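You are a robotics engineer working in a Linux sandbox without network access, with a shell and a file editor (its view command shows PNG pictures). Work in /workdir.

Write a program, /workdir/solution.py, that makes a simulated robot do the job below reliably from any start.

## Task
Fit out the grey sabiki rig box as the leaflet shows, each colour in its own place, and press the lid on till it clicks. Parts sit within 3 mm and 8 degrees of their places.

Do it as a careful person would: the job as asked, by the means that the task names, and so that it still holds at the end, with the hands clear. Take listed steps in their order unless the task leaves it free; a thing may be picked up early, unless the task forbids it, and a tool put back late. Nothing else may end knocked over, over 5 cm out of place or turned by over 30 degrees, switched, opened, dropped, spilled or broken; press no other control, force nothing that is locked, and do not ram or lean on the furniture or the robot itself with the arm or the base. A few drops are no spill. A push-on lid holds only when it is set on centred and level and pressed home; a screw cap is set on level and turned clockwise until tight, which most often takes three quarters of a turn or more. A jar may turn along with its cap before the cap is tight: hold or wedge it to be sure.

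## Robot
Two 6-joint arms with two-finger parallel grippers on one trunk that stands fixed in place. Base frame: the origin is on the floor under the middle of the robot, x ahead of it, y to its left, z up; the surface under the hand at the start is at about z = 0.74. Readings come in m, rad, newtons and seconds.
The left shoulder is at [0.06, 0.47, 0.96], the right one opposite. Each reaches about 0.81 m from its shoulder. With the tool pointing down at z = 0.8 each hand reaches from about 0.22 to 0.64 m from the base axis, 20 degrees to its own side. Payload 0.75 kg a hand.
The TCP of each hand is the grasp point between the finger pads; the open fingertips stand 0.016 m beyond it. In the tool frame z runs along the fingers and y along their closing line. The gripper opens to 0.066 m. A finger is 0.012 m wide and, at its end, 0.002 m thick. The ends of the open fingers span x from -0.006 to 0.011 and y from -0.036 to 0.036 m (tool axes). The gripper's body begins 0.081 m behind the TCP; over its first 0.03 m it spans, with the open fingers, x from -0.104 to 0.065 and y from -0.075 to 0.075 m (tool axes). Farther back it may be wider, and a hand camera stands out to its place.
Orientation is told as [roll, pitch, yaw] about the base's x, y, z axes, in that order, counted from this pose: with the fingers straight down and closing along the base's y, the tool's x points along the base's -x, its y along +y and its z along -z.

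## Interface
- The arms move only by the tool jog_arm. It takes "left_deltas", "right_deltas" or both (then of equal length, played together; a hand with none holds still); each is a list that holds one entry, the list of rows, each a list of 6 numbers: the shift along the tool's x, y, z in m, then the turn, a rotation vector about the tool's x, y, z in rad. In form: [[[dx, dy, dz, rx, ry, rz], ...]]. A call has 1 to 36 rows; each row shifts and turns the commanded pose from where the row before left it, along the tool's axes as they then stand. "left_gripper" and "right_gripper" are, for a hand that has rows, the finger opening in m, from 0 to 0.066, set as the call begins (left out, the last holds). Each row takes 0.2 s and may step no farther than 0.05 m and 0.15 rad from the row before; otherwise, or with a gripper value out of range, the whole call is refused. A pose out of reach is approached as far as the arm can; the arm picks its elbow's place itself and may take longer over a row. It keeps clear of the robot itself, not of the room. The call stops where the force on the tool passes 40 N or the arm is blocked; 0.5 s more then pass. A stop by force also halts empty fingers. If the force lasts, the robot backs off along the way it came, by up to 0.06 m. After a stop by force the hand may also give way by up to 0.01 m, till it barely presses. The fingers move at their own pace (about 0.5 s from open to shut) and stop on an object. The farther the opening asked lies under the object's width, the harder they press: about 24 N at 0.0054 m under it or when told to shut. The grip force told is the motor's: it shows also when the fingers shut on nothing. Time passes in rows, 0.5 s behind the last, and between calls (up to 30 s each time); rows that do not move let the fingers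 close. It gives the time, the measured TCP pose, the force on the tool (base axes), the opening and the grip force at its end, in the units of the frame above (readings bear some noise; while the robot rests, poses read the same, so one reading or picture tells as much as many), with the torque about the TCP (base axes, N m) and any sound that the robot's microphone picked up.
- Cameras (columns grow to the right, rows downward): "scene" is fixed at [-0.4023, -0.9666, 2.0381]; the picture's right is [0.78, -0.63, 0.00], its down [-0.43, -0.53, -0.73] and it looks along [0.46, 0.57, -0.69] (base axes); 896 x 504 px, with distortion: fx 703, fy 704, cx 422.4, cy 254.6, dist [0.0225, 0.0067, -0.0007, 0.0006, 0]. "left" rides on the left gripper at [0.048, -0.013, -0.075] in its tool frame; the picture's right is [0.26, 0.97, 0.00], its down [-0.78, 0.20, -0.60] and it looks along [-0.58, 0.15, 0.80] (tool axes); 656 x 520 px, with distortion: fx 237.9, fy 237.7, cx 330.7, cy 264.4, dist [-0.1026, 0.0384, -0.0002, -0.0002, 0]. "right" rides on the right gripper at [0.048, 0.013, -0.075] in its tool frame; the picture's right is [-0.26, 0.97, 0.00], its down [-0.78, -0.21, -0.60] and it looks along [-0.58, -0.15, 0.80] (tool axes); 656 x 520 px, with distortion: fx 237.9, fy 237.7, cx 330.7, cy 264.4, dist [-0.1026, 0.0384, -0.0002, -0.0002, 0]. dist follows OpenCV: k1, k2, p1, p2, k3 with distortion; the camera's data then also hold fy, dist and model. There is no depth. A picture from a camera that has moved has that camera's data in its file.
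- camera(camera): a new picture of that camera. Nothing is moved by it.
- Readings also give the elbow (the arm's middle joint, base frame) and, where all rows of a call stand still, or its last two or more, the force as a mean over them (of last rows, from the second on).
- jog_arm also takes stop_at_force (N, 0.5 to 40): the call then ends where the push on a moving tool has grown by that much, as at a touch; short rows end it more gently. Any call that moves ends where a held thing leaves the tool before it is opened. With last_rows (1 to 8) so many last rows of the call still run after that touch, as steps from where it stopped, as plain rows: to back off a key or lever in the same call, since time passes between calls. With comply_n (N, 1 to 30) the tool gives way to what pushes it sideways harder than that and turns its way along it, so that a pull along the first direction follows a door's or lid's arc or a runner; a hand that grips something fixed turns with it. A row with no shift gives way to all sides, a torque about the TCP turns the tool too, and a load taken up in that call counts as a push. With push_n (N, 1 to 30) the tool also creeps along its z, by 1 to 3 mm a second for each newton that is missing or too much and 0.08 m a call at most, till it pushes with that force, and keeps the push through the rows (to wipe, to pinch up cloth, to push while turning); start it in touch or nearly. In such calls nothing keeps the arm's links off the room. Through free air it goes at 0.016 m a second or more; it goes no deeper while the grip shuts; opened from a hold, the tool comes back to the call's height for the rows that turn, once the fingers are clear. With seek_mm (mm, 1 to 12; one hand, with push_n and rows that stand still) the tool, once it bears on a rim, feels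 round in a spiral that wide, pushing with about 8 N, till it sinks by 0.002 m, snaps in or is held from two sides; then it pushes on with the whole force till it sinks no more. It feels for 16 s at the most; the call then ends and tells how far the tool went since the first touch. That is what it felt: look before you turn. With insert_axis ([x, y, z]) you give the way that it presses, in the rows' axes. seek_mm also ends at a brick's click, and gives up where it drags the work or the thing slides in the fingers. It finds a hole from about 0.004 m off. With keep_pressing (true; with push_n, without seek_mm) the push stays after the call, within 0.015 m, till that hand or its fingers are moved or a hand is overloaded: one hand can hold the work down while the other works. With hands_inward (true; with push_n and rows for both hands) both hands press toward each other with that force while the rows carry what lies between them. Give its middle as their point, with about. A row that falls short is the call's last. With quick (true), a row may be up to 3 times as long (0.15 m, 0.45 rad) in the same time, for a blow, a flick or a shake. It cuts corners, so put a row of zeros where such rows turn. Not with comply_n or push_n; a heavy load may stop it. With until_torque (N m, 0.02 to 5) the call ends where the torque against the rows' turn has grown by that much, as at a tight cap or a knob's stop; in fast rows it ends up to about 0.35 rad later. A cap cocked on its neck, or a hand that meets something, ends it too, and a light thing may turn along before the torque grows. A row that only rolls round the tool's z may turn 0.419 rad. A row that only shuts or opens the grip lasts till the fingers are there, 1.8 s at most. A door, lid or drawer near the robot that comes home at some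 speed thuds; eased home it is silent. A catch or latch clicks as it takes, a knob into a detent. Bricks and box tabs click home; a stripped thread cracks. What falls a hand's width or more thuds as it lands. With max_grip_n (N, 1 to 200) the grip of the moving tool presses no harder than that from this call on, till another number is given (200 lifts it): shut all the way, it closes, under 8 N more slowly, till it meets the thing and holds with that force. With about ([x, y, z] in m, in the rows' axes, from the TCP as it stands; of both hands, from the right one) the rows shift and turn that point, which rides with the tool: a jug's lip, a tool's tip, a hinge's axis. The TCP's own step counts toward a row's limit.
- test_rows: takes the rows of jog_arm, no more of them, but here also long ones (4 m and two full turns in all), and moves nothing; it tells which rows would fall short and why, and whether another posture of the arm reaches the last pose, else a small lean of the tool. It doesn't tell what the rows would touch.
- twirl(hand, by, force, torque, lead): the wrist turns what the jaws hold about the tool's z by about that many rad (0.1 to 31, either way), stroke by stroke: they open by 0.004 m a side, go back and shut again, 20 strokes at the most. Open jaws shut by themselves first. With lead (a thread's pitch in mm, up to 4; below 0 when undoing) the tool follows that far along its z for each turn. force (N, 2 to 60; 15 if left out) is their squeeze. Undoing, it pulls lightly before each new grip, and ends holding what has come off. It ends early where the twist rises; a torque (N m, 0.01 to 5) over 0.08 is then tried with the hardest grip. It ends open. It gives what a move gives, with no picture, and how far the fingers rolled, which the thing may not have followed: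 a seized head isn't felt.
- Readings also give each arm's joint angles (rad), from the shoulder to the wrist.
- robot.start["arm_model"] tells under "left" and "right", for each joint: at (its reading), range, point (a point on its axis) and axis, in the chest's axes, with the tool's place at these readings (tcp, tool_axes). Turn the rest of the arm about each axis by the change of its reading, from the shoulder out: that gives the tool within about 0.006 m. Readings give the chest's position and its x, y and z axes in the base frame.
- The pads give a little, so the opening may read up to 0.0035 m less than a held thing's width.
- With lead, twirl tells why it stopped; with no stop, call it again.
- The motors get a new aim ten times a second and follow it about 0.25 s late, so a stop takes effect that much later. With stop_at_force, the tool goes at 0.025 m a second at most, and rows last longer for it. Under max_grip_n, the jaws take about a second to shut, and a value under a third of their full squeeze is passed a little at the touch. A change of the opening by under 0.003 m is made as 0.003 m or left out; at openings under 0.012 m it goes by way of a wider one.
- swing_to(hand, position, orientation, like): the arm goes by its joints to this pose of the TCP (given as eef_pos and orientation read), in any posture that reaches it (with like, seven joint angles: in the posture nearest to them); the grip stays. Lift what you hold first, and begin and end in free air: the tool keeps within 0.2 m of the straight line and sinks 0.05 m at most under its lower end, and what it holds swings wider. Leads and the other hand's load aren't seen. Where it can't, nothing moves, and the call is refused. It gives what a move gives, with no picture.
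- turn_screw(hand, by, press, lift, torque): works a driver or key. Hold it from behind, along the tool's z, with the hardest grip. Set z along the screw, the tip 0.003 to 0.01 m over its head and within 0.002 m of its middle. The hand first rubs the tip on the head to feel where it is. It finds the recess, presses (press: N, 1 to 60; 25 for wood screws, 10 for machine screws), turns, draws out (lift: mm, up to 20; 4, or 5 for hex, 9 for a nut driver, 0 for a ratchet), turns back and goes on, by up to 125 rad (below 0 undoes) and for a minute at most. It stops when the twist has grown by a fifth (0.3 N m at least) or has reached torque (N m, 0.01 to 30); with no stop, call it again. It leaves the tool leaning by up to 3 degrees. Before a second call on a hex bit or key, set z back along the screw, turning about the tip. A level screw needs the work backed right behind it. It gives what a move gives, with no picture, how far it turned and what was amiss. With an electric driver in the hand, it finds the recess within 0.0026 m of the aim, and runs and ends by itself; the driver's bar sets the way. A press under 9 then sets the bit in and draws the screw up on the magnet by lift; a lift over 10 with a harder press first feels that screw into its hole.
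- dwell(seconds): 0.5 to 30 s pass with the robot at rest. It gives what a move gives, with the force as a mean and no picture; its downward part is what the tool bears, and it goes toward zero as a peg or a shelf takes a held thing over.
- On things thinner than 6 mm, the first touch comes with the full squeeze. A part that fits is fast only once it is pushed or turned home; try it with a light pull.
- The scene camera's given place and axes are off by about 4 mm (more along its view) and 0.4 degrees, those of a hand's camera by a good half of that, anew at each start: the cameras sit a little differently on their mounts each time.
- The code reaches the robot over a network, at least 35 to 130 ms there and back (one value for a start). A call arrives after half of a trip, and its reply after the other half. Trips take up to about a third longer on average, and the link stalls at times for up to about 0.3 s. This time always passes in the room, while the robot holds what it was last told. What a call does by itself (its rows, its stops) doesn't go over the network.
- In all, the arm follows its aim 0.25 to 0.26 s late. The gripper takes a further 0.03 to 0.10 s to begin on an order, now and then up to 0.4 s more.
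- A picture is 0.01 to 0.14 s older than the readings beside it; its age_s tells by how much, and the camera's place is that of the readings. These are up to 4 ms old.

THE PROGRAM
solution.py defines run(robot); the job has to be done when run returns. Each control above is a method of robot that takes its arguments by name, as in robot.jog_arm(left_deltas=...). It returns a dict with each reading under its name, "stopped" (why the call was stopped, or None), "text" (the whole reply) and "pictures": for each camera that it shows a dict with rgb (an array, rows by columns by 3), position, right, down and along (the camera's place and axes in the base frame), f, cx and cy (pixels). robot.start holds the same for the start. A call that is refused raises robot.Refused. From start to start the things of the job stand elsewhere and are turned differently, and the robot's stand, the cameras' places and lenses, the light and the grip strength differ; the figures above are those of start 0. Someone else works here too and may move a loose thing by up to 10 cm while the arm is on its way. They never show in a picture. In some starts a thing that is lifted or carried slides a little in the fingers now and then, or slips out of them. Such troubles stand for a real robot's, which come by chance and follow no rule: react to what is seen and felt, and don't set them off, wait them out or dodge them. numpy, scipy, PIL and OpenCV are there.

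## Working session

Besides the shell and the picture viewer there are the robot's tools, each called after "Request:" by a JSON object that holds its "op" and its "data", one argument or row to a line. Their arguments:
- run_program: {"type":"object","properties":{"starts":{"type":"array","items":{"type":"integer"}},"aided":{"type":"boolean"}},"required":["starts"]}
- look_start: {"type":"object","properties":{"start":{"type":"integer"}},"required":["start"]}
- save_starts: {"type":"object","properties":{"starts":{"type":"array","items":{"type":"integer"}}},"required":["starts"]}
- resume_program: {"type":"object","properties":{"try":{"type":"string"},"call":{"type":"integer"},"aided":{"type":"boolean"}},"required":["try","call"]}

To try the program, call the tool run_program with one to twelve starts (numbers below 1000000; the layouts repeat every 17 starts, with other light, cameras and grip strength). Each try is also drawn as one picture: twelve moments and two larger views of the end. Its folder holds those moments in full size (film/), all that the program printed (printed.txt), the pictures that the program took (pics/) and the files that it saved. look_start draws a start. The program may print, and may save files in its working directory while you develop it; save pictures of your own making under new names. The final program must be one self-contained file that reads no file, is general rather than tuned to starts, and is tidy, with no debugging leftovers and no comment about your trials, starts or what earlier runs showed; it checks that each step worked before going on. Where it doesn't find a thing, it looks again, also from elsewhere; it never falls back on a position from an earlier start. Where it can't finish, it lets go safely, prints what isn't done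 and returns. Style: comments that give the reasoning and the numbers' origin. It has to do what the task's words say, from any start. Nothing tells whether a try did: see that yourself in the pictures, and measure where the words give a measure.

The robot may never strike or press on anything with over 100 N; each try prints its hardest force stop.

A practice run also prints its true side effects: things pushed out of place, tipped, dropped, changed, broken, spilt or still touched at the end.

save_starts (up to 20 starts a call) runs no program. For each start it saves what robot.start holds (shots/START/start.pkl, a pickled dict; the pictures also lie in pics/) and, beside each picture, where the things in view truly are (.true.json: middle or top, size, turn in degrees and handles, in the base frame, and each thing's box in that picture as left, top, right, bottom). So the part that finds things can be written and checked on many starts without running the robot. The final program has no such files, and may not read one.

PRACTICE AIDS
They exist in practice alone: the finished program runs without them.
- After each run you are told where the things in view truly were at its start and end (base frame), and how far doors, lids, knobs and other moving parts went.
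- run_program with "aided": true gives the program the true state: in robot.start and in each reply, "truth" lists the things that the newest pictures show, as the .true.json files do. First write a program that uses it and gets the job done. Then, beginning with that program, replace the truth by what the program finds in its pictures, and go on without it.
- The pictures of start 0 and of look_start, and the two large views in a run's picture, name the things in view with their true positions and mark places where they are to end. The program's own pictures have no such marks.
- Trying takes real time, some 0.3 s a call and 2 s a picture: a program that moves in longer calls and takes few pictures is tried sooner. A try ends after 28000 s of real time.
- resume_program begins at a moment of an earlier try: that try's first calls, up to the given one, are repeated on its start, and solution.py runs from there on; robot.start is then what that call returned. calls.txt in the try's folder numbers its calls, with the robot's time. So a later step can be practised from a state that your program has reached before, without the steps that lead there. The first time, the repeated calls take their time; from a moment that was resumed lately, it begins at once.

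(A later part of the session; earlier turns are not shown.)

Request:
{"op": "run_program", "data": {
  "starts": [222,223,224,225,226,227,228,229,230,231,232,233]
}}

```text
start 222: the program ran to its end; ended at 715 s after 327 calls; force stops 0; side effects: none; picture: runs/031_start222/film.png
truly, at the start (base frame, m): sinker rack middle [0.34, 0.135, 0.773], turned -90.0 degrees; thinnest pencil sinker middle [0.325, 0.29, 0.783], turned -90.0 degrees; thin pencil sinker middle [0.325, 0.37, 0.783], turned -90.0 degrees; thick pencil sinker middle [0.325, 0.25, 0.783], turned -90.0 degrees; thickest pencil sinker middle [0.325, 0.33, 0.783], turned -90.0 degrees; long divider middle [0.56, -0.19, 0.774], turned -90.0 degrees; short divider middle [0.34, 0.04, 0.775], turned -90.0 degrees; short divider middle [0.34, -0.005, 0.775], turned -90.0 degrees; green bead tube middle [0.318, -0.162, 0.781], turned -38.0 degrees; pink bead tube middle [0.372, -0.164, 0.781], turned -87.0 degrees; snap carton middle [0.567, -0.044, 0.782], turned -113.0 degrees; red rig winder middle [0.465, 0.279, 0.784], turned 0.0 degrees; orange rig winder middle [0.465, 0.381, 0.784], turned 0.0 degrees; yellow rig winder middle [0.465, 0.211, 0.784], turned 0.0 degrees; green rig winder middle [0.465, 0.347, 0.784], turned 0.0 degrees; teal rig winder middle [0.465, 0.415, 0.784], turned 0.0 degrees
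truly, at the end (base frame, m): sinker rack middle [0.447, 0.118, 0.777], turned -90.0 degrees; thinnest pencil sinker middle [0.447, 0.153, 0.792], turned -91.0 degrees; thin pencil sinker middle [0.447, 0.131, 0.792], turned -93.0 degrees; thick pencil sinker middle [0.448, 0.109, 0.792], turned -88.0 degrees; thickest pencil sinker middle [0.447, 0.087, 0.792], turned -87.0 degrees; long divider middle [0.468, 0.06, 0.778], turned -90.0 degrees; short divider middle [0.447, 0.065, 0.779], turned -90.0 degrees; short divider middle [0.447, -0.011, 0.779], turned -90.0 degrees; green bead tube middle [0.448, 0.044, 0.785], turned 170.0 degrees; pink bead tube middle [0.448, 0.011, 0.785], turned 141.0 degrees; snap carton middle [0.448, -0.029, 0.786], turned -89.0 degrees; red rig winder middle [0.496, 0.15, 0.788], turned -2.0 degrees; orange rig winder middle [0.499, 0.12, 0.789], turned -179.0 degrees; yellow rig winder middle [0.497, 0.09, 0.788], turned -1.0 degrees; green rig winder middle [0.497, 0.06, 0.788], turned -1.0 degrees; teal rig winder middle [0.499, 0.03, 0.789], turned 180.0 degrees
The box is fitted out and shut.

start 223: the program ran to its end; ended at 790 s after 330 calls; force stops 0; side effects: none; picture: runs/031_start223/film.png
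truly, at the start (base frame, m): sinker rack middle [0.328, 0.04, 0.773], turned -24.0 degrees; thinnest pencil sinker middle [0.325, 0.24, 0.783], turned -90.0 degrees; thin pencil sinker middle [0.325, 0.32, 0.783], turned -90.0 degrees; thick pencil sinker middle [0.325, 0.2, 0.783], turned -90.0 degrees; thickest pencil sinker middle [0.325, 0.28, 0.783], turned -90.0 degrees; long divider middle [0.56, -0.24, 0.774], turned -90.0 degrees; short divider middle [0.34, -0.01, 0.775], turned -90.0 degrees; short divider middle [0.34, -0.055, 0.775], turned -90.0 degrees; green bead tube middle [0.32, -0.171, 0.781], turned 0.0 degrees; pink bead tube middle [0.573, 0.06, 0.781], turned 85.0 degrees; snap carton middle [0.368, -0.157, 0.782], turned 12.0 degrees; red rig winder middle [0.465, 0.229, 0.784], turned 0.0 degrees; orange rig winder middle [0.465, 0.331, 0.784], turned 0.0 degrees; yellow rig winder middle [0.465, 0.161, 0.784], turned 0.0 degrees; green rig winder middle [0.465, 0.297, 0.784], turned 0.0 degrees; teal rig winder middle [0.465, 0.365, 0.784], turned 0.0 degrees
truly, at the end (base frame, m): sinker rack middle [0.447, 0.069, 0.777], turned -90.0 degrees; thinnest pencil sinker middle [0.448, 0.103, 0.792], turned -90.0 degrees; thin pencil sinker middle [0.447, 0.081, 0.792], turned -91.0 degrees; thick pencil sinker middle [0.447, 0.06, 0.792], turned -91.0 degrees; thickest pencil sinker middle [0.447, 0.037, 0.792], turned -89.0 degrees; long divider middle [0.469, 0.011, 0.778], turned -90.0 degrees; short divider middle [0.448, 0.016, 0.779], turned -90.0 degrees; short divider middle [0.448, -0.06, 0.779], turned -90.0 degrees; green bead tube middle [0.448, -0.005, 0.785], turned -150.0 degrees; pink bead tube middle [0.448, -0.039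, 0.785], turned 101.0 degrees; snap carton middle [0.448, -0.079, 0.786], turned 90.0 degrees; red rig winder middle [0.498, 0.101, 0.789], turned -180.0 degrees; orange rig winder middle [0.499, 0.071, 0.789], turned 180.0 degrees; yellow rig winder middle [0.497, 0.041, 0.789], turned -179.0 degrees; green rig winder middle [0.501, 0.011, 0.789], turned 0.0 degrees; teal rig winder middle [0.501, -0.019, 0.789], turned 0.0 degrees
The box is fitted out and shut.

start 224: the program ran to its end; ended at 821 s after 360 calls; force stops 0; side effects: none; picture: runs/031_start224/film.png
truly, at the start (base frame, m): sinker rack middle [0.318, 0.052, 0.773], turned 171.0 degrees; thinnest pencil sinker middle [0.325, 0.24, 0.783], turned -90.0 degrees; thin pencil sinker middle [0.325, 0.32, 0.783], turned -90.0 degrees; thick pencil sinker middle [0.325, 0.2, 0.783], turned -90.0 degrees; thickest pencil sinker middle [0.325, 0.28, 0.783], turned -90.0 degrees; long divider middle [0.56, -0.24, 0.774], turned -90.0 degrees; short divider middle [0.34, -0.01, 0.775], turned -90.0 degrees; short divider middle [0.34, -0.055, 0.775], turned -90.0 degrees; green bead tube middle [0.615, -0.215, 0.751], turned 71.0 degrees; pink bead tube middle [0.388, -0.086, 0.781], turned 53.0 degrees; snap carton middle [0.33, -0.114, 0.782], turned -69.0 degrees; red rig winder middle [0.465, 0.229, 0.784], turned 0.0 degrees; orange rig winder middle [0.465, 0.331, 0.784], turned 0.0 degrees; yellow rig winder middle [0.465, 0.161, 0.784], turned 0.0 degrees; green rig winder middle [0.465, 0.297, 0.784], turned 0.0 degrees; teal rig winder middle [0.465, 0.365, 0.784], turned 0.0 degrees
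truly, at the end (base frame, m): sinker rack middle [0.448, 0.068, 0.777], turned -90.0 degrees; thinnest pencil sinker middle [0.447, 0.103, 0.792], turned -92.0 degrees; thin pencil sinker middle [0.448, 0.081, 0.792], turned -109.0 degrees; thick pencil sinker middle [0.448, 0.059, 0.792], turned -90.0 degrees; thickest pencil sinker middle [0.491, 0.04, 0.776], turned -90.0 degrees; long divider middle [0.56, -0.24, 0.774], turned -90.0 degrees; short divider middle [0.34, -0.01, 0.775], turned -90.0 degrees; short divider middle [0.34, -0.055, 0.775], turned -90.0 degrees; green bead tube middle [0.615, -0.215, 0.751], turned 71.0 degrees; pink bead tube middle [0.388, -0.086, 0.781], turned 54.0 degrees; snap carton middle [0.33, -0.114, 0.782], turned -69.0 degrees; red rig winder middle [0.465, 0.229, 0.785], turned 0.0 degrees; orange rig winder middle [0.465, 0.331, 0.785], turned 0.0 degrees; yellow rig winder middle [0.465, 0.161, 0.785], turned 0.0 degrees; green rig winder middle [0.465, 0.297, 0.785], turned 0.0 degrees; teal rig winder middle [0.465, 0.365, 0.785], turned 0.0 degrees
16 mm sinker: it slipped out of the fingers
16 mm sinker: it is nowhere to be seen
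16 mm sinker: it is nowhere to be seen
16 mm sinker: it is nowhere to be seen
12 mm sinker: it slipped out of the fingers
16 mm sinker: it is nowhere to be seen
16 mm sinker: it is nowhere to be seen
16 mm sinker: it is nowhere to be seen
Not done: 16 mm sinker, long divider, short divider, short divider, snap carton, pink bead tube, green bead tube, purple winder, blue winder, teal winder, green winder, yellow winder, orange winder, red winder, lid

start 225: the program ran to its end; ended at 754 s after 322 calls; force stops 0; side effects: none; picture: runs/031_start225/film.png
truly, at the start (base frame, m): sinker rack middle [0.327, 0.063, 0.773], turned -177.0 degrees; thinnest pencil sinker middle [0.325, 0.24, 0.783], turned -90.0 degrees; thin pencil sinker middle [0.325, 0.32, 0.783], turned -90.0 degrees; thick pencil sinker middle [0.325, 0.2, 0.783], turned -90.0 degrees; thickest pencil sinker middle [0.325, 0.28, 0.783], turned -90.0 degrees; long divider middle [0.56, -0.24, 0.774], turned -90.0 degrees; short divider middle [0.34, -0.01, 0.775], turned -90.0 degrees; short divider middle [0.34, -0.055, 0.775], turned -90.0 degrees; green bead tube middle [0.611, -0.258, 0.763], turned -140.0 degrees; pink bead tube middle [0.61, -0.077, 0.751], turned -72.0 degrees; snap carton middle [0.316, -0.241, 0.782], turned -24.0 degrees; red rig winder middle [0.465, 0.229, 0.784], turned 0.0 degrees; orange rig winder middle [0.465, 0.331, 0.784], turned 0.0 degrees; yellow rig winder middle [0.465, 0.161, 0.784], turned 0.0 degrees; green rig winder middle [0.465, 0.297, 0.784], turned 0.0 degrees; teal rig winder middle [0.465, 0.365, 0.784], turned 0.0 degrees
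truly, at the end (base frame, m): sinker rack middle [0.448, 0.069, 0.777], turned -90.0 degrees; thinnest pencil sinker middle [0.448, 0.104, 0.792], turned -90.0 degrees; thin pencil sinker middle [0.448, 0.081, 0.792], turned -90.0 degrees; thick pencil sinker middle [0.448, 0.059, 0.792], turned -88.0 degrees; thickest pencil sinker middle [0.448, 0.038, 0.792], turned -89.0 degrees; long divider middle [0.468, 0.011, 0.778], turned -90.0 degrees; short divider middle [0.448, 0.016, 0.779], turned -90.0 degrees; short divider middle [0.448, -0.059, 0.779], turned -90.0 degrees; green bead tube middle [0.449, -0.005, 0.785], turned -79.0 degrees; pink bead tube middle [0.449, -0.038, 0.785], turned -46.0 degrees; snap carton middle [0.447, -0.079, 0.786], turned -90.0 degrees; red rig winder middle [0.499, 0.1, 0.789], turned 180.0 degrees; orange rig winder middle [0.497, 0.071, 0.788], turned -2.0 degrees; yellow rig winder middle [0.498, 0.041, 0.789], turned 180.0 degrees; green rig winder middle [0.499, 0.01, 0.789], turned 180.0 degrees; teal rig winder middle [0.499, -0.02, 0.789], turned 0.0 degrees
The box is fitted out and shut.

start 226: the program ran to its end; ended at 887 s after 364 calls; force stops 0; side effects: none; picture: runs/031_start226/film.png
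truly, at the start (base frame, m): sinker rack middle [0.34, 0.085, 0.773], turned -90.0 degrees; thinnest pencil sinker middle [0.325, 0.24, 0.783], turned -90.0 degrees; thin pencil sinker middle [0.325, 0.32, 0.783], turned -90.0 degrees; thick pencil sinker middle [0.325, 0.2, 0.783], turned -90.0 degrees; thickest pencil sinker middle [0.325, 0.28, 0.783], turned -90.0 degrees; long divider middle [0.56, -0.24, 0.774], turned -90.0 degrees; short divider middle [0.34, -0.01, 0.775], turned -90.0 degrees; short divider middle [0.34, -0.055, 0.775], turned -90.0 degrees; green bead tube middle [0.58, -0.009, 0.781], turned -176.0 degrees; pink bead tube middle [0.392, -0.046, 0.781], turned -4.0 degrees; snap carton middle [0.353, -0.179, 0.782], turned -116.0 degrees; red rig winder middle [0.465, 0.229, 0.784], turned 0.0 degrees; orange rig winder middle [0.465, 0.331, 0.784], turned 0.0 degrees; yellow rig winder middle [0.465, 0.161, 0.784], turned 0.0 degrees; green rig winder middle [0.465, 0.297, 0.784], turned 0.0 degrees; teal rig winder middle [0.465, 0.365, 0.784], turned 0.0 degrees
truly, at the end (base frame, m): sinker rack middle [0.448, 0.069, 0.777], turned -90.0 degrees; thinnest pencil sinker middle [0.447, 0.104, 0.792], turned -90.0 degrees; thin pencil sinker middle [0.448, 0.082, 0.792], turned -91.0 degrees; thick pencil sinker middle [0.448, 0.06, 0.792], turned -88.0 degrees; thickest pencil sinker middle [0.447, 0.038, 0.792], turned -89.0 degrees; long divider middle [0.469, 0.012, 0.778], turned -90.0 degrees; short divider middle [0.448, 0.016, 0.779], turned -90.0 degrees; short divider middle [0.448, -0.06, 0.779], turned -90.0 degrees; green bead tube middle [0.449, -0.005, 0.785], turned -114.0 degrees; pink bead tube middle [0.449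, -0.038, 0.785], turned 11.0 degrees; snap carton middle [0.447, -0.079, 0.786], turned -90.0 degrees; red rig winder middle [0.499, 0.101, 0.789], turned -180.0 degrees; orange rig winder middle [0.499, 0.071, 0.789], turned -180.0 degrees; yellow rig winder middle [0.501, 0.041, 0.789], turned -180.0 degrees; green rig winder middle [0.5, 0.011, 0.789], turned -180.0 degrees; teal rig winder middle [0.501, -0.019, 0.789], turned 0.0 degrees
The box is fitted out and shut.

start 227: the program ran to its end; ended at 767 s after 324 calls; force stops 0; side effects: none; picture: runs/031_start227/film.png
truly, at the start (base frame, m): sinker rack middle [0.351, 0.075, 0.773], turned -95.0 degrees; thinnest pencil sinker middle [0.325, 0.24, 0.783], turned -90.0 degrees; thin pencil sinker middle [0.325, 0.32, 0.783], turned -90.0 degrees; thick pencil sinker middle [0.325, 0.2, 0.783], turned -90.0 degrees; thickest pencil sinker middle [0.325, 0.28, 0.783], turned -90.0 degrees; long divider middle [0.56, -0.24, 0.774], turned -90.0 degrees; short divider middle [0.34, -0.01, 0.775], turned -90.0 degrees; short divider middle [0.34, -0.055, 0.775], turned -90.0 degrees; green bead tube middle [0.606, -0.225, 0.763], turned 88.0 degrees; pink bead tube middle [0.358, -0.081, 0.781], turned 178.0 degrees; snap carton middle [0.368, -0.203, 0.782], turned -64.0 degrees; red rig winder middle [0.465, 0.229, 0.784], turned 0.0 degrees; orange rig winder middle [0.465, 0.331, 0.784], turned 0.0 degrees; yellow rig winder middle [0.465, 0.161, 0.784], turned 0.0 degrees; green rig winder middle [0.465, 0.297, 0.784], turned 0.0 degrees; teal rig winder middle [0.465, 0.365, 0.784], turned 0.0 degrees
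truly, at the end (base frame, m): sinker rack middle [0.448, 0.068, 0.777], turned -90.0 degrees; thinnest pencil sinker middle [0.448, 0.102, 0.792], turned -90.0 degrees; thin pencil sinker middle [0.448, 0.081, 0.792], turned -91.0 degrees; thick pencil sinker middle [0.448, 0.059, 0.792], turned -91.0 degrees; thickest pencil sinker middle [0.448, 0.037, 0.792], turned -92.0 degrees; long divider middle [0.469, 0.01, 0.778], turned -90.0 degrees; short divider middle [0.448, 0.015, 0.779], turned -90.0 degrees; short divider middle [0.449, -0.061, 0.779], turned -90.0 degrees; green bead tube middle [0.449, -0.006, 0.785], turned 118.0 degrees; pink bead tube middle [0.449, -0.039, 0.785], turned -172.0 degrees; snap carton middle [0.448, -0.08, 0.786], turned -90.0 degrees; red rig winder middle [0.499, 0.101, 0.789], turned -1.0 degrees; orange rig winder middle [0.497, 0.07, 0.788], turned -1.0 degrees; yellow rig winder middle [0.499, 0.04, 0.789], turned 0.0 degrees; green rig winder middle [0.499, 0.01, 0.789], turned 0.0 degrees; teal rig winder middle [0.5, -0.02, 0.789], turned 0.0 degrees
The box is fitted out and shut.

start 228: the program ran to its end; ended at 847 s after 355 calls; force stops 0; side effects: none; picture: runs/031_start228/film.png
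truly, at the start (base frame, m): sinker rack middle [0.388, 0.02, 0.773], turned 92.0 degrees; thinnest pencil sinker middle [0.325, 0.24, 0.783], turned -90.0 degrees; thin pencil sinker middle [0.325, 0.32, 0.783], turned -90.0 degrees; thick pencil sinker middle [0.325, 0.2, 0.783], turned -90.0 degrees; thickest pencil sinker middle [0.325, 0.28, 0.783], turned -90.0 degrees; long divider middle [0.56, -0.24, 0.774], turned -90.0 degrees; short divider middle [0.34, -0.01, 0.775], turned -90.0 degrees; short divider middle [0.34, -0.055, 0.775], turned -90.0 degrees; green bead tube middle [0.317, -0.097, 0.781], turned -87.0 degrees; pink bead tube middle [0.357, -0.115, 0.781], turned -143.0 degrees; snap carton middle [0.351, -0.248, 0.782], turned -155.0 degrees; red rig winder middle [0.465, 0.229, 0.784], turned 0.0 degrees; orange rig winder middle [0.465, 0.331, 0.784], turned 0.0 degrees; yellow rig winder middle [0.465, 0.161, 0.784], turned 0.0 degrees; green rig winder middle [0.465, 0.297, 0.784], turned 0.0 degrees; teal rig winder middle [0.465, 0.365, 0.784], turned 0.0 degrees
truly, at the end (base frame, m): sinker rack middle [0.448, 0.068, 0.777], turned -90.0 degrees; thinnest pencil sinker middle [0.448, 0.102, 0.792], turned -90.0 degrees; thin pencil sinker middle [0.448, 0.08, 0.792], turned -89.0 degrees; thick pencil sinker middle [0.448, 0.058, 0.792], turned -90.0 degrees; thickest pencil sinker middle [0.448, 0.036, 0.792], turned -91.0 degrees; long divider middle [0.468, 0.01, 0.778], turned -90.0 degrees; short divider middle [0.448, 0.015, 0.779], turned -90.0 degrees; short divider middle [0.448, -0.061, 0.779], turned -90.0 degrees; green bead tube middle [0.448, -0.007, 0.785], turned 112.0 degrees; pink bead tube middle [0.448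, -0.039, 0.785], turned -123.0 degrees; snap carton middle [0.447, -0.08, 0.786], turned -90.0 degrees; red rig winder middle [0.498, 0.1, 0.789], turned -2.0 degrees; orange rig winder middle [0.497, 0.069, 0.788], turned -1.0 degrees; yellow rig winder middle [0.497, 0.04, 0.788], turned -1.0 degrees; green rig winder middle [0.5, 0.009, 0.789], turned -180.0 degrees; teal rig winder middle [0.499, -0.02, 0.789], turned 0.0 degrees
The box is fitted out and shut.

start 229: the program ran to its end; ended at 700 s after 302 calls; force stops 0; side effects: none; picture: runs/031_start229/film.png
truly, at the start (base frame, m): sinker rack middle [0.34, 0.135, 0.773], turned -90.0 degrees; thinnest pencil sinker middle [0.325, 0.29, 0.783], turned -90.0 degrees; thin pencil sinker middle [0.325, 0.37, 0.783], turned -90.0 degrees; thick pencil sinker middle [0.325, 0.25, 0.783], turned -90.0 degrees; thickest pencil sinker middle [0.325, 0.33, 0.783], turned -90.0 degrees; long divider middle [0.56, -0.19, 0.774], turned -90.0 degrees; short divider middle [0.34, 0.04, 0.775], turned -90.0 degrees; short divider middle [0.34, -0.005, 0.775], turned -90.0 degrees; green bead tube middle [0.324, -0.128, 0.781], turned 10.0 degrees; pink bead tube middle [0.564, 0.101, 0.781], turned 34.0 degrees; snap carton middle [0.331, -0.083, 0.782], turned -105.0 degrees; red rig winder middle [0.465, 0.279, 0.784], turned 0.0 degrees; orange rig winder middle [0.465, 0.381, 0.784], turned 0.0 degrees; yellow rig winder middle [0.465, 0.211, 0.784], turned 0.0 degrees; green rig winder middle [0.465, 0.347, 0.784], turned 0.0 degrees; teal rig winder middle [0.465, 0.415, 0.784], turned 0.0 degrees
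truly, at the end (base frame, m): sinker rack middle [0.447, 0.119, 0.777], turned -90.0 degrees; thinnest pencil sinker middle [0.447, 0.154, 0.792], turned -95.0 degrees; thin pencil sinker middle [0.447, 0.132, 0.792], turned -89.0 degrees; thick pencil sinker middle [0.447, 0.109, 0.792], turned -90.0 degrees; thickest pencil sinker middle [0.447, 0.087, 0.792], turned -92.0 degrees; long divider middle [0.468, 0.061, 0.778], turned -90.0 degrees; short divider middle [0.447, 0.066, 0.779], turned -90.0 degrees; short divider middle [0.447, -0.01, 0.779], turned -90.0 degrees; green bead tube middle [0.448, 0.045, 0.785], turned -65.0 degrees; pink bead tube middle [0.447, 0.012, 0.785], turned 19.0 degrees; snap carton middle [0.446, -0.029, 0.786], turned 90.0 degrees; red rig winder middle [0.498, 0.15, 0.789], turned -180.0 degrees; orange rig winder middle [0.496, 0.121, 0.788], turned -2.0 degrees; yellow rig winder middle [0.498, 0.09, 0.789], turned -180.0 degrees; green rig winder middle [0.497, 0.061, 0.789], turned 180.0 degrees; teal rig winder middle [0.498, 0.031, 0.789], turned -180.0 degrees
The box is fitted out and shut.

start 230: the program ran to its end; ended at 986 s after 429 calls; force stops 0; side effects: none; picture: runs/031_start230/film.png
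truly, at the start (base frame, m): sinker rack middle [0.38, 0.062, 0.773], turned -78.0 degrees; thinnest pencil sinker middle [0.325, 0.24, 0.783], turned -90.0 degrees; thin pencil sinker middle [0.325, 0.32, 0.783], turned -90.0 degrees; thick pencil sinker middle [0.325, 0.2, 0.783], turned -90.0 degrees; thickest pencil sinker middle [0.325, 0.28, 0.783], turned -90.0 degrees; long divider middle [0.56, -0.24, 0.774], turned -90.0 degrees; short divider middle [0.34, -0.01, 0.775], turned -90.0 degrees; short divider middle [0.34, -0.055, 0.775], turned -90.0 degrees; green bead tube middle [0.35, -0.153, 0.781], turned 69.0 degrees; pink bead tube middle [0.376, -0.22, 0.781], turned 177.0 degrees; snap carton middle [0.385, -0.03, 0.782], turned -2.0 degrees; red rig winder middle [0.465, 0.229, 0.784], turned 0.0 degrees; orange rig winder middle [0.465, 0.331, 0.784], turned 0.0 degrees; yellow rig winder middle [0.465, 0.161, 0.784], turned 0.0 degrees; green rig winder middle [0.465, 0.297, 0.784], turned 0.0 degrees; teal rig winder middle [0.465, 0.365, 0.784], turned 0.0 degrees
truly, at the end (base frame, m): sinker rack middle [0.447, 0.069, 0.777], turned -90.0 degrees; thinnest pencil sinker middle [0.447, 0.104, 0.792], turned -90.0 degrees; thin pencil sinker middle [0.447, 0.082, 0.792], turned -89.0 degrees; thick pencil sinker middle [0.447, 0.06, 0.792], turned -93.0 degrees; thickest pencil sinker middle [0.448, 0.037, 0.792], turned -91.0 degrees; long divider middle [0.468, 0.011, 0.778], turned -90.0 degrees; short divider middle [0.447, 0.016, 0.779], turned -90.0 degrees; short divider middle [0.448, -0.06, 0.779], turned -90.0 degrees; green bead tube middle [0.448, -0.005, 0.785], turned -78.0 degrees; pink bead tube middle [0.448, -0.038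, 0.785], turned -149.0 degrees; snap carton middle [0.448, -0.079, 0.786], turned -90.0 degrees; red rig winder middle [0.498, 0.101, 0.789], turned -179.0 degrees; orange rig winder middle [0.498, 0.071, 0.789], turned -179.0 degrees; yellow rig winder middle [0.498, 0.041, 0.789], turned -23.0 degrees; green rig winder middle [0.497, 0.011, 0.789], turned 0.0 degrees; teal rig winder middle [0.5, -0.02, 0.788], turned 0.0 degrees
The box is fitted out and shut.

start 231: the program ran to its end; ended at 769 s after 339 calls; force stops 0; side effects: none; picture: runs/031_start231/film.png
truly, at the start (base frame, m): sinker rack middle [0.322, 0.134, 0.773], turned 46.0 degrees; thinnest pencil sinker middle [0.325, 0.29, 0.783], turned -90.0 degrees; thin pencil sinker middle [0.325, 0.37, 0.783], turned -90.0 degrees; thick pencil sinker middle [0.325, 0.25, 0.783], turned -90.0 degrees; thickest pencil sinker middle [0.325, 0.33, 0.783], turned -90.0 degrees; long divider middle [0.56, -0.19, 0.774], turned -90.0 degrees; short divider middle [0.34, 0.04, 0.775], turned -90.0 degrees; short divider middle [0.34, -0.005, 0.775], turned -90.0 degrees; green bead tube middle [0.602, -0.208, 0.763], turned 2.0 degrees; pink bead tube middle [0.395, 0.009, 0.781], turned 104.0 degrees; snap carton middle [0.343, -0.116, 0.782], turned 159.0 degrees; red rig winder middle [0.465, 0.279, 0.784], turned 0.0 degrees; orange rig winder middle [0.465, 0.381, 0.784], turned 0.0 degrees; yellow rig winder middle [0.465, 0.211, 0.784], turned 0.0 degrees; green rig winder middle [0.465, 0.347, 0.784], turned 0.0 degrees; teal rig winder middle [0.465, 0.415, 0.784], turned 0.0 degrees
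truly, at the end (base frame, m): sinker rack middle [0.448, 0.119, 0.777], turned -90.0 degrees; thinnest pencil sinker middle [0.447, 0.153, 0.792], turned -91.0 degrees; thin pencil sinker middle [0.447, 0.131, 0.792], turned -90.0 degrees; thick pencil sinker middle [0.447, 0.109, 0.792], turned -89.0 degrees; thickest pencil sinker middle [0.447, 0.087, 0.792], turned -90.0 degrees; long divider middle [0.468, 0.061, 0.778], turned -90.0 degrees; short divider middle [0.448, 0.067, 0.779], turned -90.0 degrees; short divider middle [0.448, -0.01, 0.779], turned -90.0 degrees; green bead tube middle [0.448, 0.045, 0.785], turned -11.0 degrees; pink bead tube middle [0.448, 0.012, 0.785], turned 106.0 degrees; snap carton middle [0.447, -0.03, 0.786], turned -90.0 degrees; red rig winder middle [0.499, 0.151, 0.789], turned -180.0 degrees; orange rig winder middle [0.498, 0.121, 0.789], turned -180.0 degrees; yellow rig winder middle [0.499, 0.091, 0.789], turned -179.0 degrees; green rig winder middle [0.496, 0.061, 0.788], turned -1.0 degrees; teal rig winder middle [0.497, 0.031, 0.789], turned -177.0 degrees
The box is fitted out and shut.

start 232: the program ran to its end; ended at 699 s after 301 calls; force stops 0; side effects: none; picture: runs/031_start232/film.png
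truly, at the start (base frame, m): sinker rack middle [0.319, 0.053, 0.773], turned 6.0 degrees; thinnest pencil sinker middle [0.325, 0.24, 0.783], turned -90.0 degrees; thin pencil sinker middle [0.325, 0.32, 0.783], turned -90.0 degrees; thick pencil sinker middle [0.325, 0.2, 0.783], turned -90.0 degrees; thickest pencil sinker middle [0.325, 0.28, 0.783], turned -90.0 degrees; long divider middle [0.56, -0.24, 0.774], turned -90.0 degrees; short divider middle [0.34, -0.01, 0.775], turned -90.0 degrees; short divider middle [0.34, -0.055, 0.775], turned -90.0 degrees; green bead tube middle [0.335, -0.19, 0.781], turned -90.0 degrees; pink bead tube middle [0.352, -0.087, 0.781], turned -23.0 degrees; snap carton middle [0.352, -0.253, 0.782], turned -58.0 degrees; red rig winder middle [0.465, 0.229, 0.784], turned 0.0 degrees; orange rig winder middle [0.465, 0.331, 0.784], turned 0.0 degrees; yellow rig winder middle [0.465, 0.161, 0.784], turned 0.0 degrees; green rig winder middle [0.465, 0.297, 0.784], turned 0.0 degrees; teal rig winder middle [0.465, 0.365, 0.784], turned 0.0 degrees
truly, at the end (base frame, m): sinker rack middle [0.448, 0.069, 0.777], turned -90.0 degrees; thinnest pencil sinker middle [0.447, 0.104, 0.792], turned -90.0 degrees; thin pencil sinker middle [0.448, 0.081, 0.792], turned -91.0 degrees; thick pencil sinker middle [0.447, 0.06, 0.792], turned -89.0 degrees; thickest pencil sinker middle [0.447, 0.038, 0.792], turned -90.0 degrees; long divider middle [0.469, 0.011, 0.778], turned -90.0 degrees; short divider middle [0.448, 0.017, 0.779], turned -90.0 degrees; short divider middle [0.448, -0.06, 0.779], turned -90.0 degrees; green bead tube middle [0.448, -0.005, 0.785], turned 105.0 degrees; pink bead tube middle [0.448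, -0.038, 0.785], turned -6.0 degrees; snap carton middle [0.448, -0.079, 0.786], turned -90.0 degrees; red rig winder middle [0.496, 0.101, 0.788], turned -1.0 degrees; orange rig winder middle [0.499, 0.071, 0.789], turned -180.0 degrees; yellow rig winder middle [0.498, 0.041, 0.789], turned -179.0 degrees; green rig winder middle [0.498, 0.011, 0.789], turned -177.0 degrees; teal rig winder middle [0.501, -0.019, 0.789], turned 0.0 degrees
The box is fitted out and shut.

start 233: the program ran to its end; ended at 830 s after 356 calls; force stops 0; side effects: none; picture: runs/031_start233/film.png
truly, at the start (base frame, m): sinker rack middle [0.381, 0.059, 0.773], turned -68.0 degrees; thinnest pencil sinker middle [0.325, 0.24, 0.783], turned -90.0 degrees; thin pencil sinker middle [0.325, 0.32, 0.783], turned -90.0 degrees; thick pencil sinker middle [0.325, 0.2, 0.783], turned -90.0 degrees; thickest pencil sinker middle [0.325, 0.28, 0.783], turned -90.0 degrees; long divider middle [0.56, -0.24, 0.774], turned -90.0 degrees; short divider middle [0.34, -0.01, 0.775], turned -90.0 degrees; short divider middle [0.34, -0.055, 0.775], turned -90.0 degrees; green bead tube middle [0.353, -0.224, 0.781], turned 72.0 degrees; pink bead tube middle [0.372, -0.124, 0.781], turned -136.0 degrees; snap carton middle [0.567, -0.047, 0.782], turned -13.0 degrees; red rig winder middle [0.465, 0.229, 0.784], turned 0.0 degrees; orange rig winder middle [0.465, 0.331, 0.784], turned 0.0 degrees; yellow rig winder middle [0.465, 0.161, 0.784], turned 0.0 degrees; green rig winder middle [0.465, 0.297, 0.784], turned 0.0 degrees; teal rig winder middle [0.465, 0.365, 0.784], turned 0.0 degrees
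truly, at the end (base frame, m): sinker rack middle [0.448, 0.068, 0.777], turned -90.0 degrees; thinnest pencil sinker middle [0.447, 0.102, 0.792], turned -91.0 degrees; thin pencil sinker middle [0.447, 0.081, 0.792], turned -92.0 degrees; thick pencil sinker middle [0.448, 0.058, 0.792], turned -89.0 degrees; thickest pencil sinker middle [0.447, 0.036, 0.792], turned -90.0 degrees; long divider middle [0.468, 0.01, 0.778], turned -90.0 degrees; short divider middle [0.447, 0.016, 0.779], turned -90.0 degrees; short divider middle [0.447, -0.061, 0.779], turned -90.0 degrees; green bead tube middle [0.448, -0.006, 0.785], turned 89.0 degrees; pink bead tube middle [0.448, -0.039, 0.785], turned -120.0 degrees; snap carton middle [0.448, -0.08, 0.786], turned -90.0 degrees; red rig winder middle [0.497, 0.1, 0.789], turned -1.0 degrees; orange rig winder middle [0.496, 0.07, 0.788], turned -2.0 degrees; yellow rig winder middle [0.498, 0.04, 0.789], turned -180.0 degrees; green rig winder middle [0.498, 0.01, 0.789], turned -180.0 degrees; teal rig winder middle [0.497, -0.02, 0.789], turned 0.0 degrees
The box is fitted out and shut.
```

```bash
cd /workdir; md5sum solution.py; ls runs/031_start230 runs/031_start230/film runs/031_start224; ls runs/031_start230/pics | wc -l; tail -5 runs/031_start230/calls.txt | cut -c1-200
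```

```text
a473ed9322f51240da44652824f4e105  solution.py
runs/031_start224:
calls.txt
film
film.png
pics
printed.txt
solution.py

runs/031_start230:
calls.txt
film
film.png
pics
printed.txt
solution.py

runs/031_start230/film:
00_0s.png
01_51s.png
02_82s.png
03_123s.png
04_182s.png
05_239s.png
06_331s.png
07_411s.png
08_577s.png
09_797s.png
10_884s.png
11_986s.png
264
425 972.5 s jog_arm
426 975.7 s jog_arm
427 978.1 s jog_arm
428 980.3 s jog_arm
429 986.3 s jog_arm
```

View /workdir/runs/031_start230/film.png

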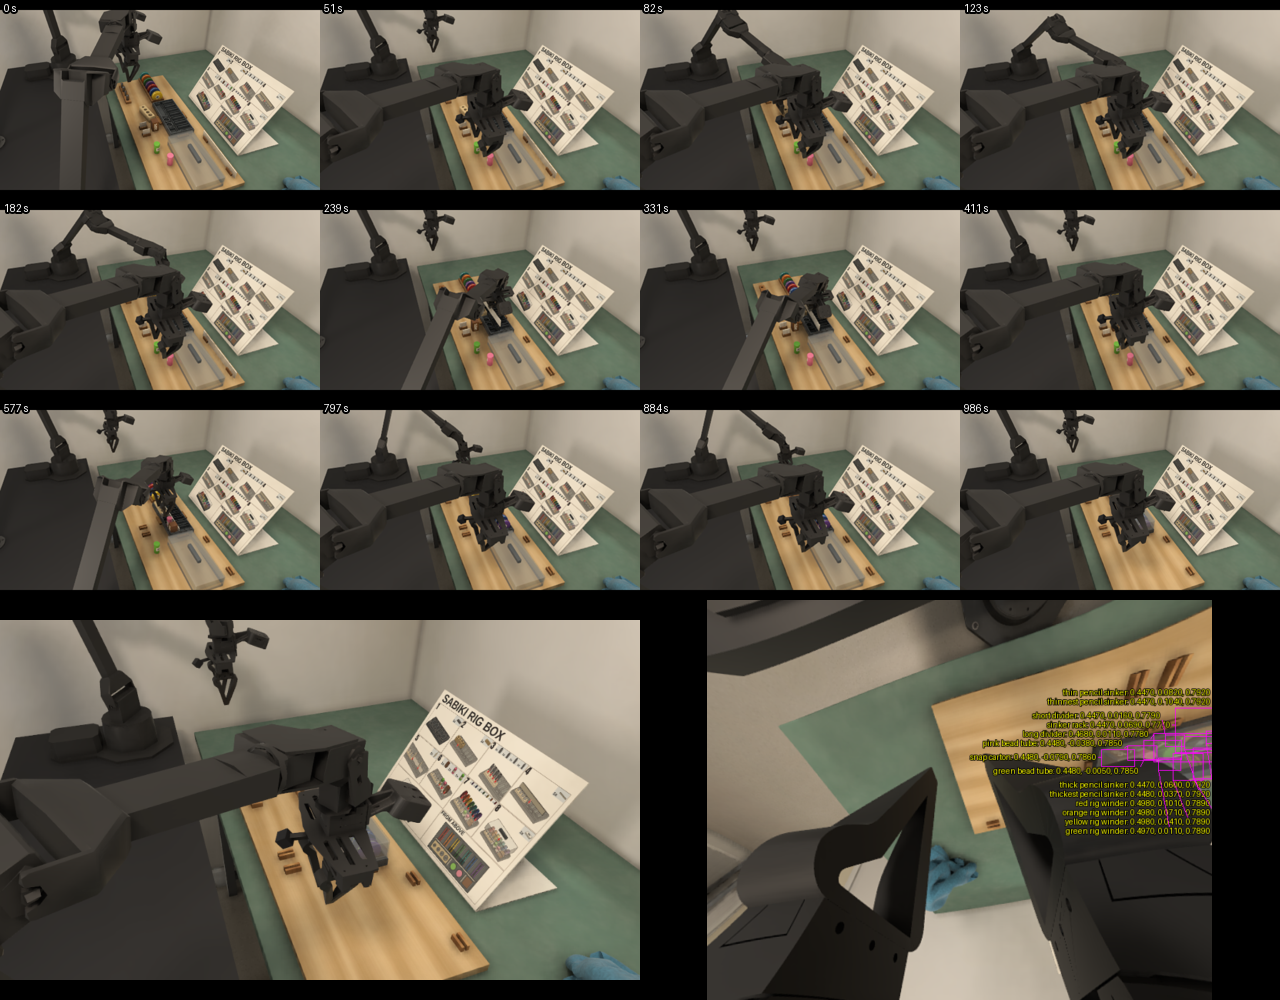

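View /workdir/runs/031_start224/film.png

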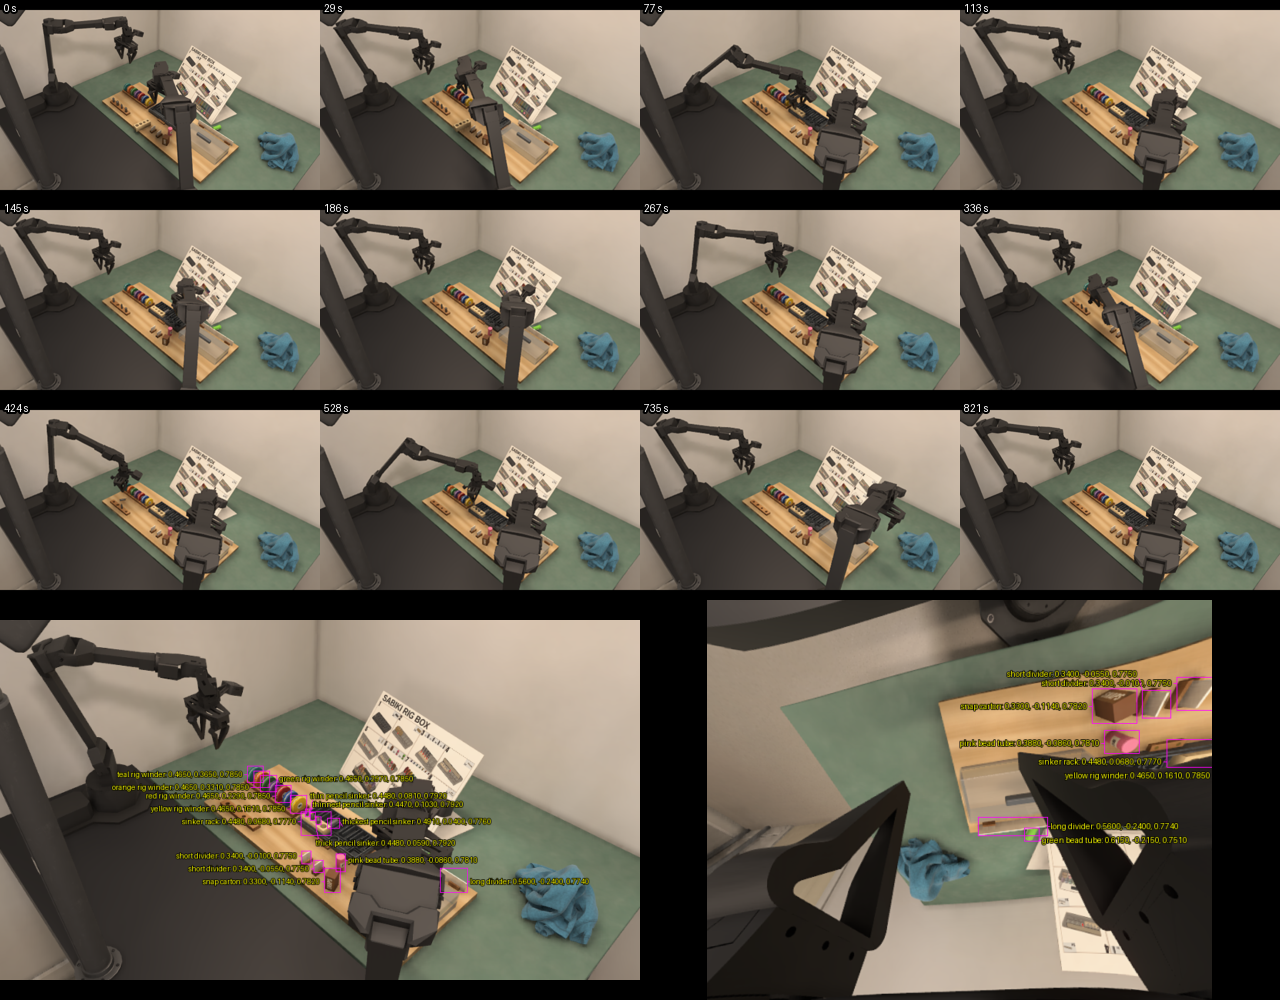

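```bash
cd /workdir && ls runs/031_start230/pics | grep png | tail -22 | tr '\n' ' '; echo; ls runs/031_start224/pics | grep png | head -40 | tr '\n' ' '; echo; cat runs/031_start230/printed.txt; cat dev/show.py; cat dev/hooks.py
```

```text
410_left.png 413_left.png 415_left.png 421_left.png 423_left.png 426_left.png 428_left.png 433_left.png 436_left.png 440_left.png 442_left.png 447_left.png 449_left.png 452_left.png 454_left.png 459_left.png 461_left.png 464_left.png 466_left.png 469_right.png 472_right.png 475_right.png 
000_left.png 000_right.png 000_scene.png 005_right.png 007_right.png 009_left.png 011_left.png 014_left.png 016_left.png 020_right.png 024_right.png 029_left.png 033_left.png 036_left.png 044_left.png 047_left.png 050_left.png 054_left.png 057_left.png 059_left.png 064_right.png 066_right.png 069_right.png 071_right.png 074_right.png 076_right.png 079_right.png 081_right.png 084_right.png 086_right.png 088_right.png 091_right.png 095_left.png 097_left.png 101_right.png 104_left.png 107_left.png 109_left.png 111_left.png 115_right.png 
The box is fitted out and shut.
# show.py run start n[,n..] [scale] [crop]: pictures with the believed edges
exec(open('/workdir/dev/lib.py').read())
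def load_view(folder,rec):
    fs=sorted(glob.glob(f'{folder}/pics/*_{rec["side"]}.png'));R=rec
    return fs
def views(folder):
    R=pickle.load(open(folder+'/rec.pkl','rb'))['looks'];out={}
    for side in('left','right'):
        fs=sorted(glob.glob(f'{folder}/pics/*_{side}.png'),key=lambda f:int(f.split('/')[-1].split('_')[0]))[3:]
        for f,r in zip(fs,[r for r in R if r['side']==side]): r['file']=f;out[r['n']]=r
    return out
def make(r):
    j=json.load(open(r['file'][:-3]+'json'));j['rgb']=cv2.imread(r['file'])[:,:,::-1];v=View(j);v.pose=r['pose']
    parts=[p for g in leaflet_steps() for p in g]
    for p,(n,T) in zip(parts,r['parts']): p.pose=T
    v.load=None
    if r['load']:
        c=[p for p in parts if p.name==r['load']];held=r['tool']@r['in_hand']
        v.load=c[r.get('which') or 0] if len(c)>1 else c[0];v.load.pose=held
    v.fingers=[Body(sh,r['tool']@pose(s*r['gap']/2*Y)) for s,sh in FINGERS.items()];v.hand=v.fingers
    v.parts=parts;v.fix=[Body(kit_shape())]+[Body(EASEL,T) for T in r['easel']];v.rec=r
    return v
if __name__=='__main__' and len(sys.argv)>3:
    V=views(f'/workdir/runs/{sys.argv[1]}_start{sys.argv[2]}');sc=float(sys.argv[4]) if len(sys.argv)>4 else 1
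    crop=list(map(int,sys.argv[5].split(','))) if len(sys.argv)>5 else [0,0,656,520];ims=[];plain=len(sys.argv)>6
    for n in map(int,sys.argv[3].split(',')):
        v=make(V[n]);P=[p for p in v.parts if p.pose is not None]
        im=(cv2.resize(v.rgb[:,:,::-1]/255,None,fx=sc,fy=sc,interpolation=cv2.INTER_CUBIC).clip(0,1)**.75*255).astype(np.uint8)
        for bodies,others,col in(() if plain else((v.fix[:1],P,(0,255,0)),(P,v.fix,(255,0,255)))):
            for u in v.pixels(Edges(v,bodies,others,3000,shun=v.fingers).points): x,y=np.round((u+.5)*sc-.5).astype(int);im[y:y+1+(sc>2.5),x:x+1+(sc>2.5)]=col
        im=im[int(crop[1]*sc):int(crop[3]*sc),int(crop[0]*sc):int(crop[2]*sc)].copy();cv2.putText(im,str(n),(5,18),0,.6,(0,255,255),1);ims.append(im)
    sheet(ims,max(1,min(len(ims),int(1500//ims[0].shape[1]))))


# ================================================================== development only
import sys, pickle as _pk, time as _tm, traceback as _tb
np.set_printoptions(suppress=True, linewidth=220, precision=2)
_LOG = open('log.txt', 'w'); _REC = {'looks': [], 'sends': []}; _ST = {'n': 0, 't': 0, 'truth': {}, 'bench': None}
def log(*a):
    print('%4d %6.1f' % (_ST['n'], _ST['t']), *a, file=_LOG, flush=True)
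def _dump():
    _pk.dump(_REC, open('rec.pkl', 'wb'))
def _fmt(d): return '(%s | %s)' % (' '.join('%.1f' % x for x in d[:3]), ' '.join('%.1f' % x for x in d[3:] / DEG))
class _Proxy:
    def __init__(s, r):
        s._r = r; s.start = r.start; s.Refused = r.Refused; s._see(r.start)
    def _see(s, rep):
        _ST['t'] = rep.get('t', _ST['t'])
        tr = rep.get('truth') or []
        for t in (tr['things'] if isinstance(tr, dict) else tr):
            _ST['truth'][t['name']] = t
    def __getattr__(s, k):
        def f(**kw):
            rep = getattr(s._r, k)(**kw); _ST['n'] += 1; s._see(rep)
            if rep.get('stopped'): log('STOPPED', rep['stopped'])
            for line in rep.get('text', '').split('\n'):
                if any(w in line for w in ('sound', 'click', 'thud', 'heard', 'crack')): log('SOUND', line)
            return rep
        return f
def _wrap(cls, name, after):
    old = getattr(cls, name) if cls else globals()[name]
    def new(*a, **k):
        r = old(*a, **k); after(r, *a, **k); return r
    if cls: setattr(cls, name, new)
    else: globals()[name] = new
_send = Arm.send
def _send2(s, aims, opening=None, **o):
    q0, a0, t0 = s.q.copy(), s.aim.copy(), _ST['t']
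    r = _send(s, aims, opening, **o)
    _REC['sends'].append(dict(n=_ST['n'], side=s.side, q0=q0, a0=a0, aims=np.array(aims), q=s.q.copy(), sag=s.sag.copy(), t0=t0, t=_ST['t'], o=o, opening=opening, load=s.load and s.load.part.name,
                              reply={k: v for k, v in s.reply.items() if k not in ('pictures', 'truth')}))
    return r
Arm.send = _send2
def _after_follow(r, s, tools, learn=False, **k):
    log('    ' + ('land ' if learn else 'move '), s.side[0], 'at', s.tool[:3, 3].round(1), 'off', _fmt(difference(s.tool, tools[-1])), 'lag', (1e3 * (s.q - s.links.joints(s.aim))).round().astype(int), 'sag', (1e3 * s.sag).round().astype(int), 'F', s.reply[s.side + '_force'], 'gap %.1f' % s.gap)
    _ST['goal'] = tools[-1]
_wrap(Arm, 'follow', _after_follow)
_wrap(Arm, 'set_fingers', lambda r, s, o, **k: log('    fingers', s.side[0], '%.1f -> %.1f' % (o, s.gap), 'N', s.reply[s.side + '_finger_force'], k))
_wrap(Bench, 'travel', lambda r, b, s, goal, *a, **k: log('  travel', s.side[0], goal[:3, 3].round(), 'z', goal[:3, 2], 'q', s.q))
_fc = fit_camera; _FC = []
def fit_camera(*a, **k):
    m = _fc(*a, **k); _FC.append(m.score); return m
_look = Bench.look
def _look2(b, arm):
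    T0 = arm.tool; _FC.clear(); v = _look(b, arm); v.score = max(_FC); _ST['bench'] = b
    log('   look', arm.side[0], 'score %.2f' % v.score, '*' * (len(_FC) - 1), 'news', _fmt(difference(arm.tool, T0)), 'off', _fmt(difference(arm.tool, _ST['goal'])))
    v.rec = dict(n=_ST['n'], side=arm.side, pose=v.pose, tool=arm.tool, gap=arm.gap, load=arm.load and arm.load.part.name, which=arm.load and int(arm.load.part.name == 'short divider' and arm.load.part.berth.pose[1, 3] < 0), in_hand=arm.load and arm.load.pose, score=v.score,
                 parts=[(p.name, p.pose) for p in b.parts], easel=[f.pose for f in b.fixtures[1:]], mount=arm.mount, q=arm.q.copy())
    _REC['looks'].append(v.rec)
    return v
Bench.look = _look2
_fb = fit_body; _FB = []
def fit_body(*a, **k):
    m = _fb(*a, **k); _FB.append('%.2f/%d' % (m.score, m.count)); return m
_see = Bench.see
def _see2(b, v, p, *c, **k):
    P = p.pose; _FB.clear(); r = _see(b, v, p, *c, **k)
    log('   see', p.name, r, *_FB, 'moved', _fmt(difference(p.pose, P)), 'at', p.pose[:3, 3].round(1), p.footing)
    if hasattr(v, 'rec'): v.rec['parts'] = [(p.name, p.pose) for p in b.parts]
    return r
Bench.see = _see2
_sl = Bench.see_load
def _sl2(b, arm, v, m):
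    L = arm.load; P = L.seat; _FB.clear(); r = _sl(b, arm, v, m)
    log('   load', m, *_FB, 'SLIPPED' if L.seat is not P else '', 'from grip', _fmt(difference(L.pose, L.gripped)), 'at', (arm.tool @ L.pose)[:3, 3].round(1)); v.rec['in_hand'] = L.pose
    return r
Bench.see_load = _sl2
_fs = fit_in_stereo
def fit_in_stereo(*a, **k):
    m = _fs(*a, **k); _FB.append('S%.2f' % m.score); return m
_cf = confirm
def confirm(b, p, v):
    P = p.pose; _FB.clear(); _cf(b, p, v)
    log('   confirm', p.name, *_FB[:30], 'moved', p.pose is not None and _fmt(difference(p.pose, P)), p.footing)
    v.rec['parts'] = [(p.name, p.pose) for p in b.parts]
_rv = review
def review(b, c, vs):
    _FB.clear(); _rv(b, c, vs); log('   review' if len(c) > 1 else '   recheck ' + c[0].name, *_FB[:80])
_wrap(Bench, 'fit_mount', lambda r, b, arm: log('mount', arm.side, arm.mount[:3, 3]))
_wrap(Bench, 'sort_winders', lambda r, b, v, w: log('winders', ''.join(p.name[0] for p in sorted([p for p in b.parts if 'winder' in p.name], key=lambda p: p.pose[1, 3])) == 'ybrpgot', [(p.name[:3], int(p.pose[1, 3])) for p in b.parts if 'winder' in p.name]))
_wrap(Route, 'pick', lambda r, s, *a: log(' pick', s.part.name, r and (r[0].side, int(r[1]), float(s.part.widths[r[1]]), s.short)))
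_wrap(Route, 'berth_for', lambda r, s, *a: log(' berth', r and (r[0].pose[:3, 3].round(1), r[1])))
_wrap(Setting, 'passes', lambda r, s, o, *a, **k: log('   passes', _fmt(o), r, 'part off', _fmt(difference(s.arm.tool @ s.load.pose, s.target))))
def _pp(T): return 'None' if T is None else '%s z%s x%s' % (T[:3, 3].round(1), T[:3, 2].round(2), T[:3, 0].round(2))
_wrap(Bench, 'examine', lambda r, b, p, h, s=(), views=None: log('   examine', p.name, '%.2f/%.2f' % (r.edges, r.score), _pp(r.pose), r.footing, 'hunch', _pp(h.pose)))
_wrap(None, 'search', lambda r, v, p, o, t, b, h=None, known=None: r is not b and log('   search' + ' again' * bool(h), p.name, '%.2f' % r.score, _pp(r.pose), r.footing))
_ta = tell_apart
def tell_apart(v, p, o, w, f):
    _FB.clear(); r = _ta(v, p, o, w, f)
    if len(_FB) > 1 and sys._getframe(1).f_code.co_name != 'search': log('   apart', p.name, *_FB, 'label %.2f' % label_vote(v, p, r.pose), 'turned %.0f' % p.error(r.pose, w)[1])
    return r
_wrap(Arm, 'bear_down', lambda r, s, f: log('    bear', f, s.tool[:3, 3].round(1), 'z', s.tool[:3, 2], 'F', s.force, 'M', s.reply.get(s.side + '_moment'), 'lag', (1e3 * (s.q - s.links.joints(s.aim))).round().astype(int)))
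_wrap(Setting, 'go_in', lambda r, s, a: log('  GO_IN', s.part.name, r, 'height', 0, 'final' if s.final else 'relay'))
_wrap(Setting, 'line_up', lambda r, s, m: log('  lined up', 'part off', _fmt(difference(s.arm.tool @ s.load.pose, s.target))))
_wrap(None, 'dislodge', lambda r, b, p: log('  DISLODGED', p.name))
def _after_fit(r, b, p, *a):
    if _ST.get(id(p)) == id(p.pose): return
    _ST[id(p)] = id(p.pose)
    log('== FIT', p.name, r, None if p.pose is None or p.host is not None and p.host.pose is None else _fmt(difference(p.pose, p.twin_nearest(p.place, p.pose)))); _dump()
_wrap(None, 'fit', _after_fit)
_print = print
def print(*a, **k):
    _print(*a, **k)
    if 'file' not in k: log('PRINT', *a)
def true_find(b, part, view=None):
    T = _ST['truth']
    if part.name == 'lid': part.pose = pose((-25, -255, 23)); return
    if part.name not in T: raise Setback('no truth')
    ref = _ST['origin']; t = T[part.name]
    R = rotation(Z * (t['yaw'] + 90) * DEG)
    if t['tilt'] > 45: R = rotation(Z * t['yaw'] * DEG) @ rotation(X * np.pi / 2)
    part.pose = pose(1000 * np.array(t['centre']) - ref, R)
_run = run
def run(robot):
    robot = _Proxy(robot)
    key = tuple(robot.start['left_eef_pos']); st = _STARTS.get(key); _ST['start'] = st
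    if st is not None: _ST['origin'] = np.array([480 + 50 * (st == 15), 10 - 50 * (st == 0) + 50 * (st in (1, 8, 10, 15)), 758.])
    try:
        globals().get('experiment', _run)(robot)
    except Exception:
        log(_tb.format_exc()); _print(_tb.format_exc()[-600:])
    finally:
        log('END'); _dump()
```

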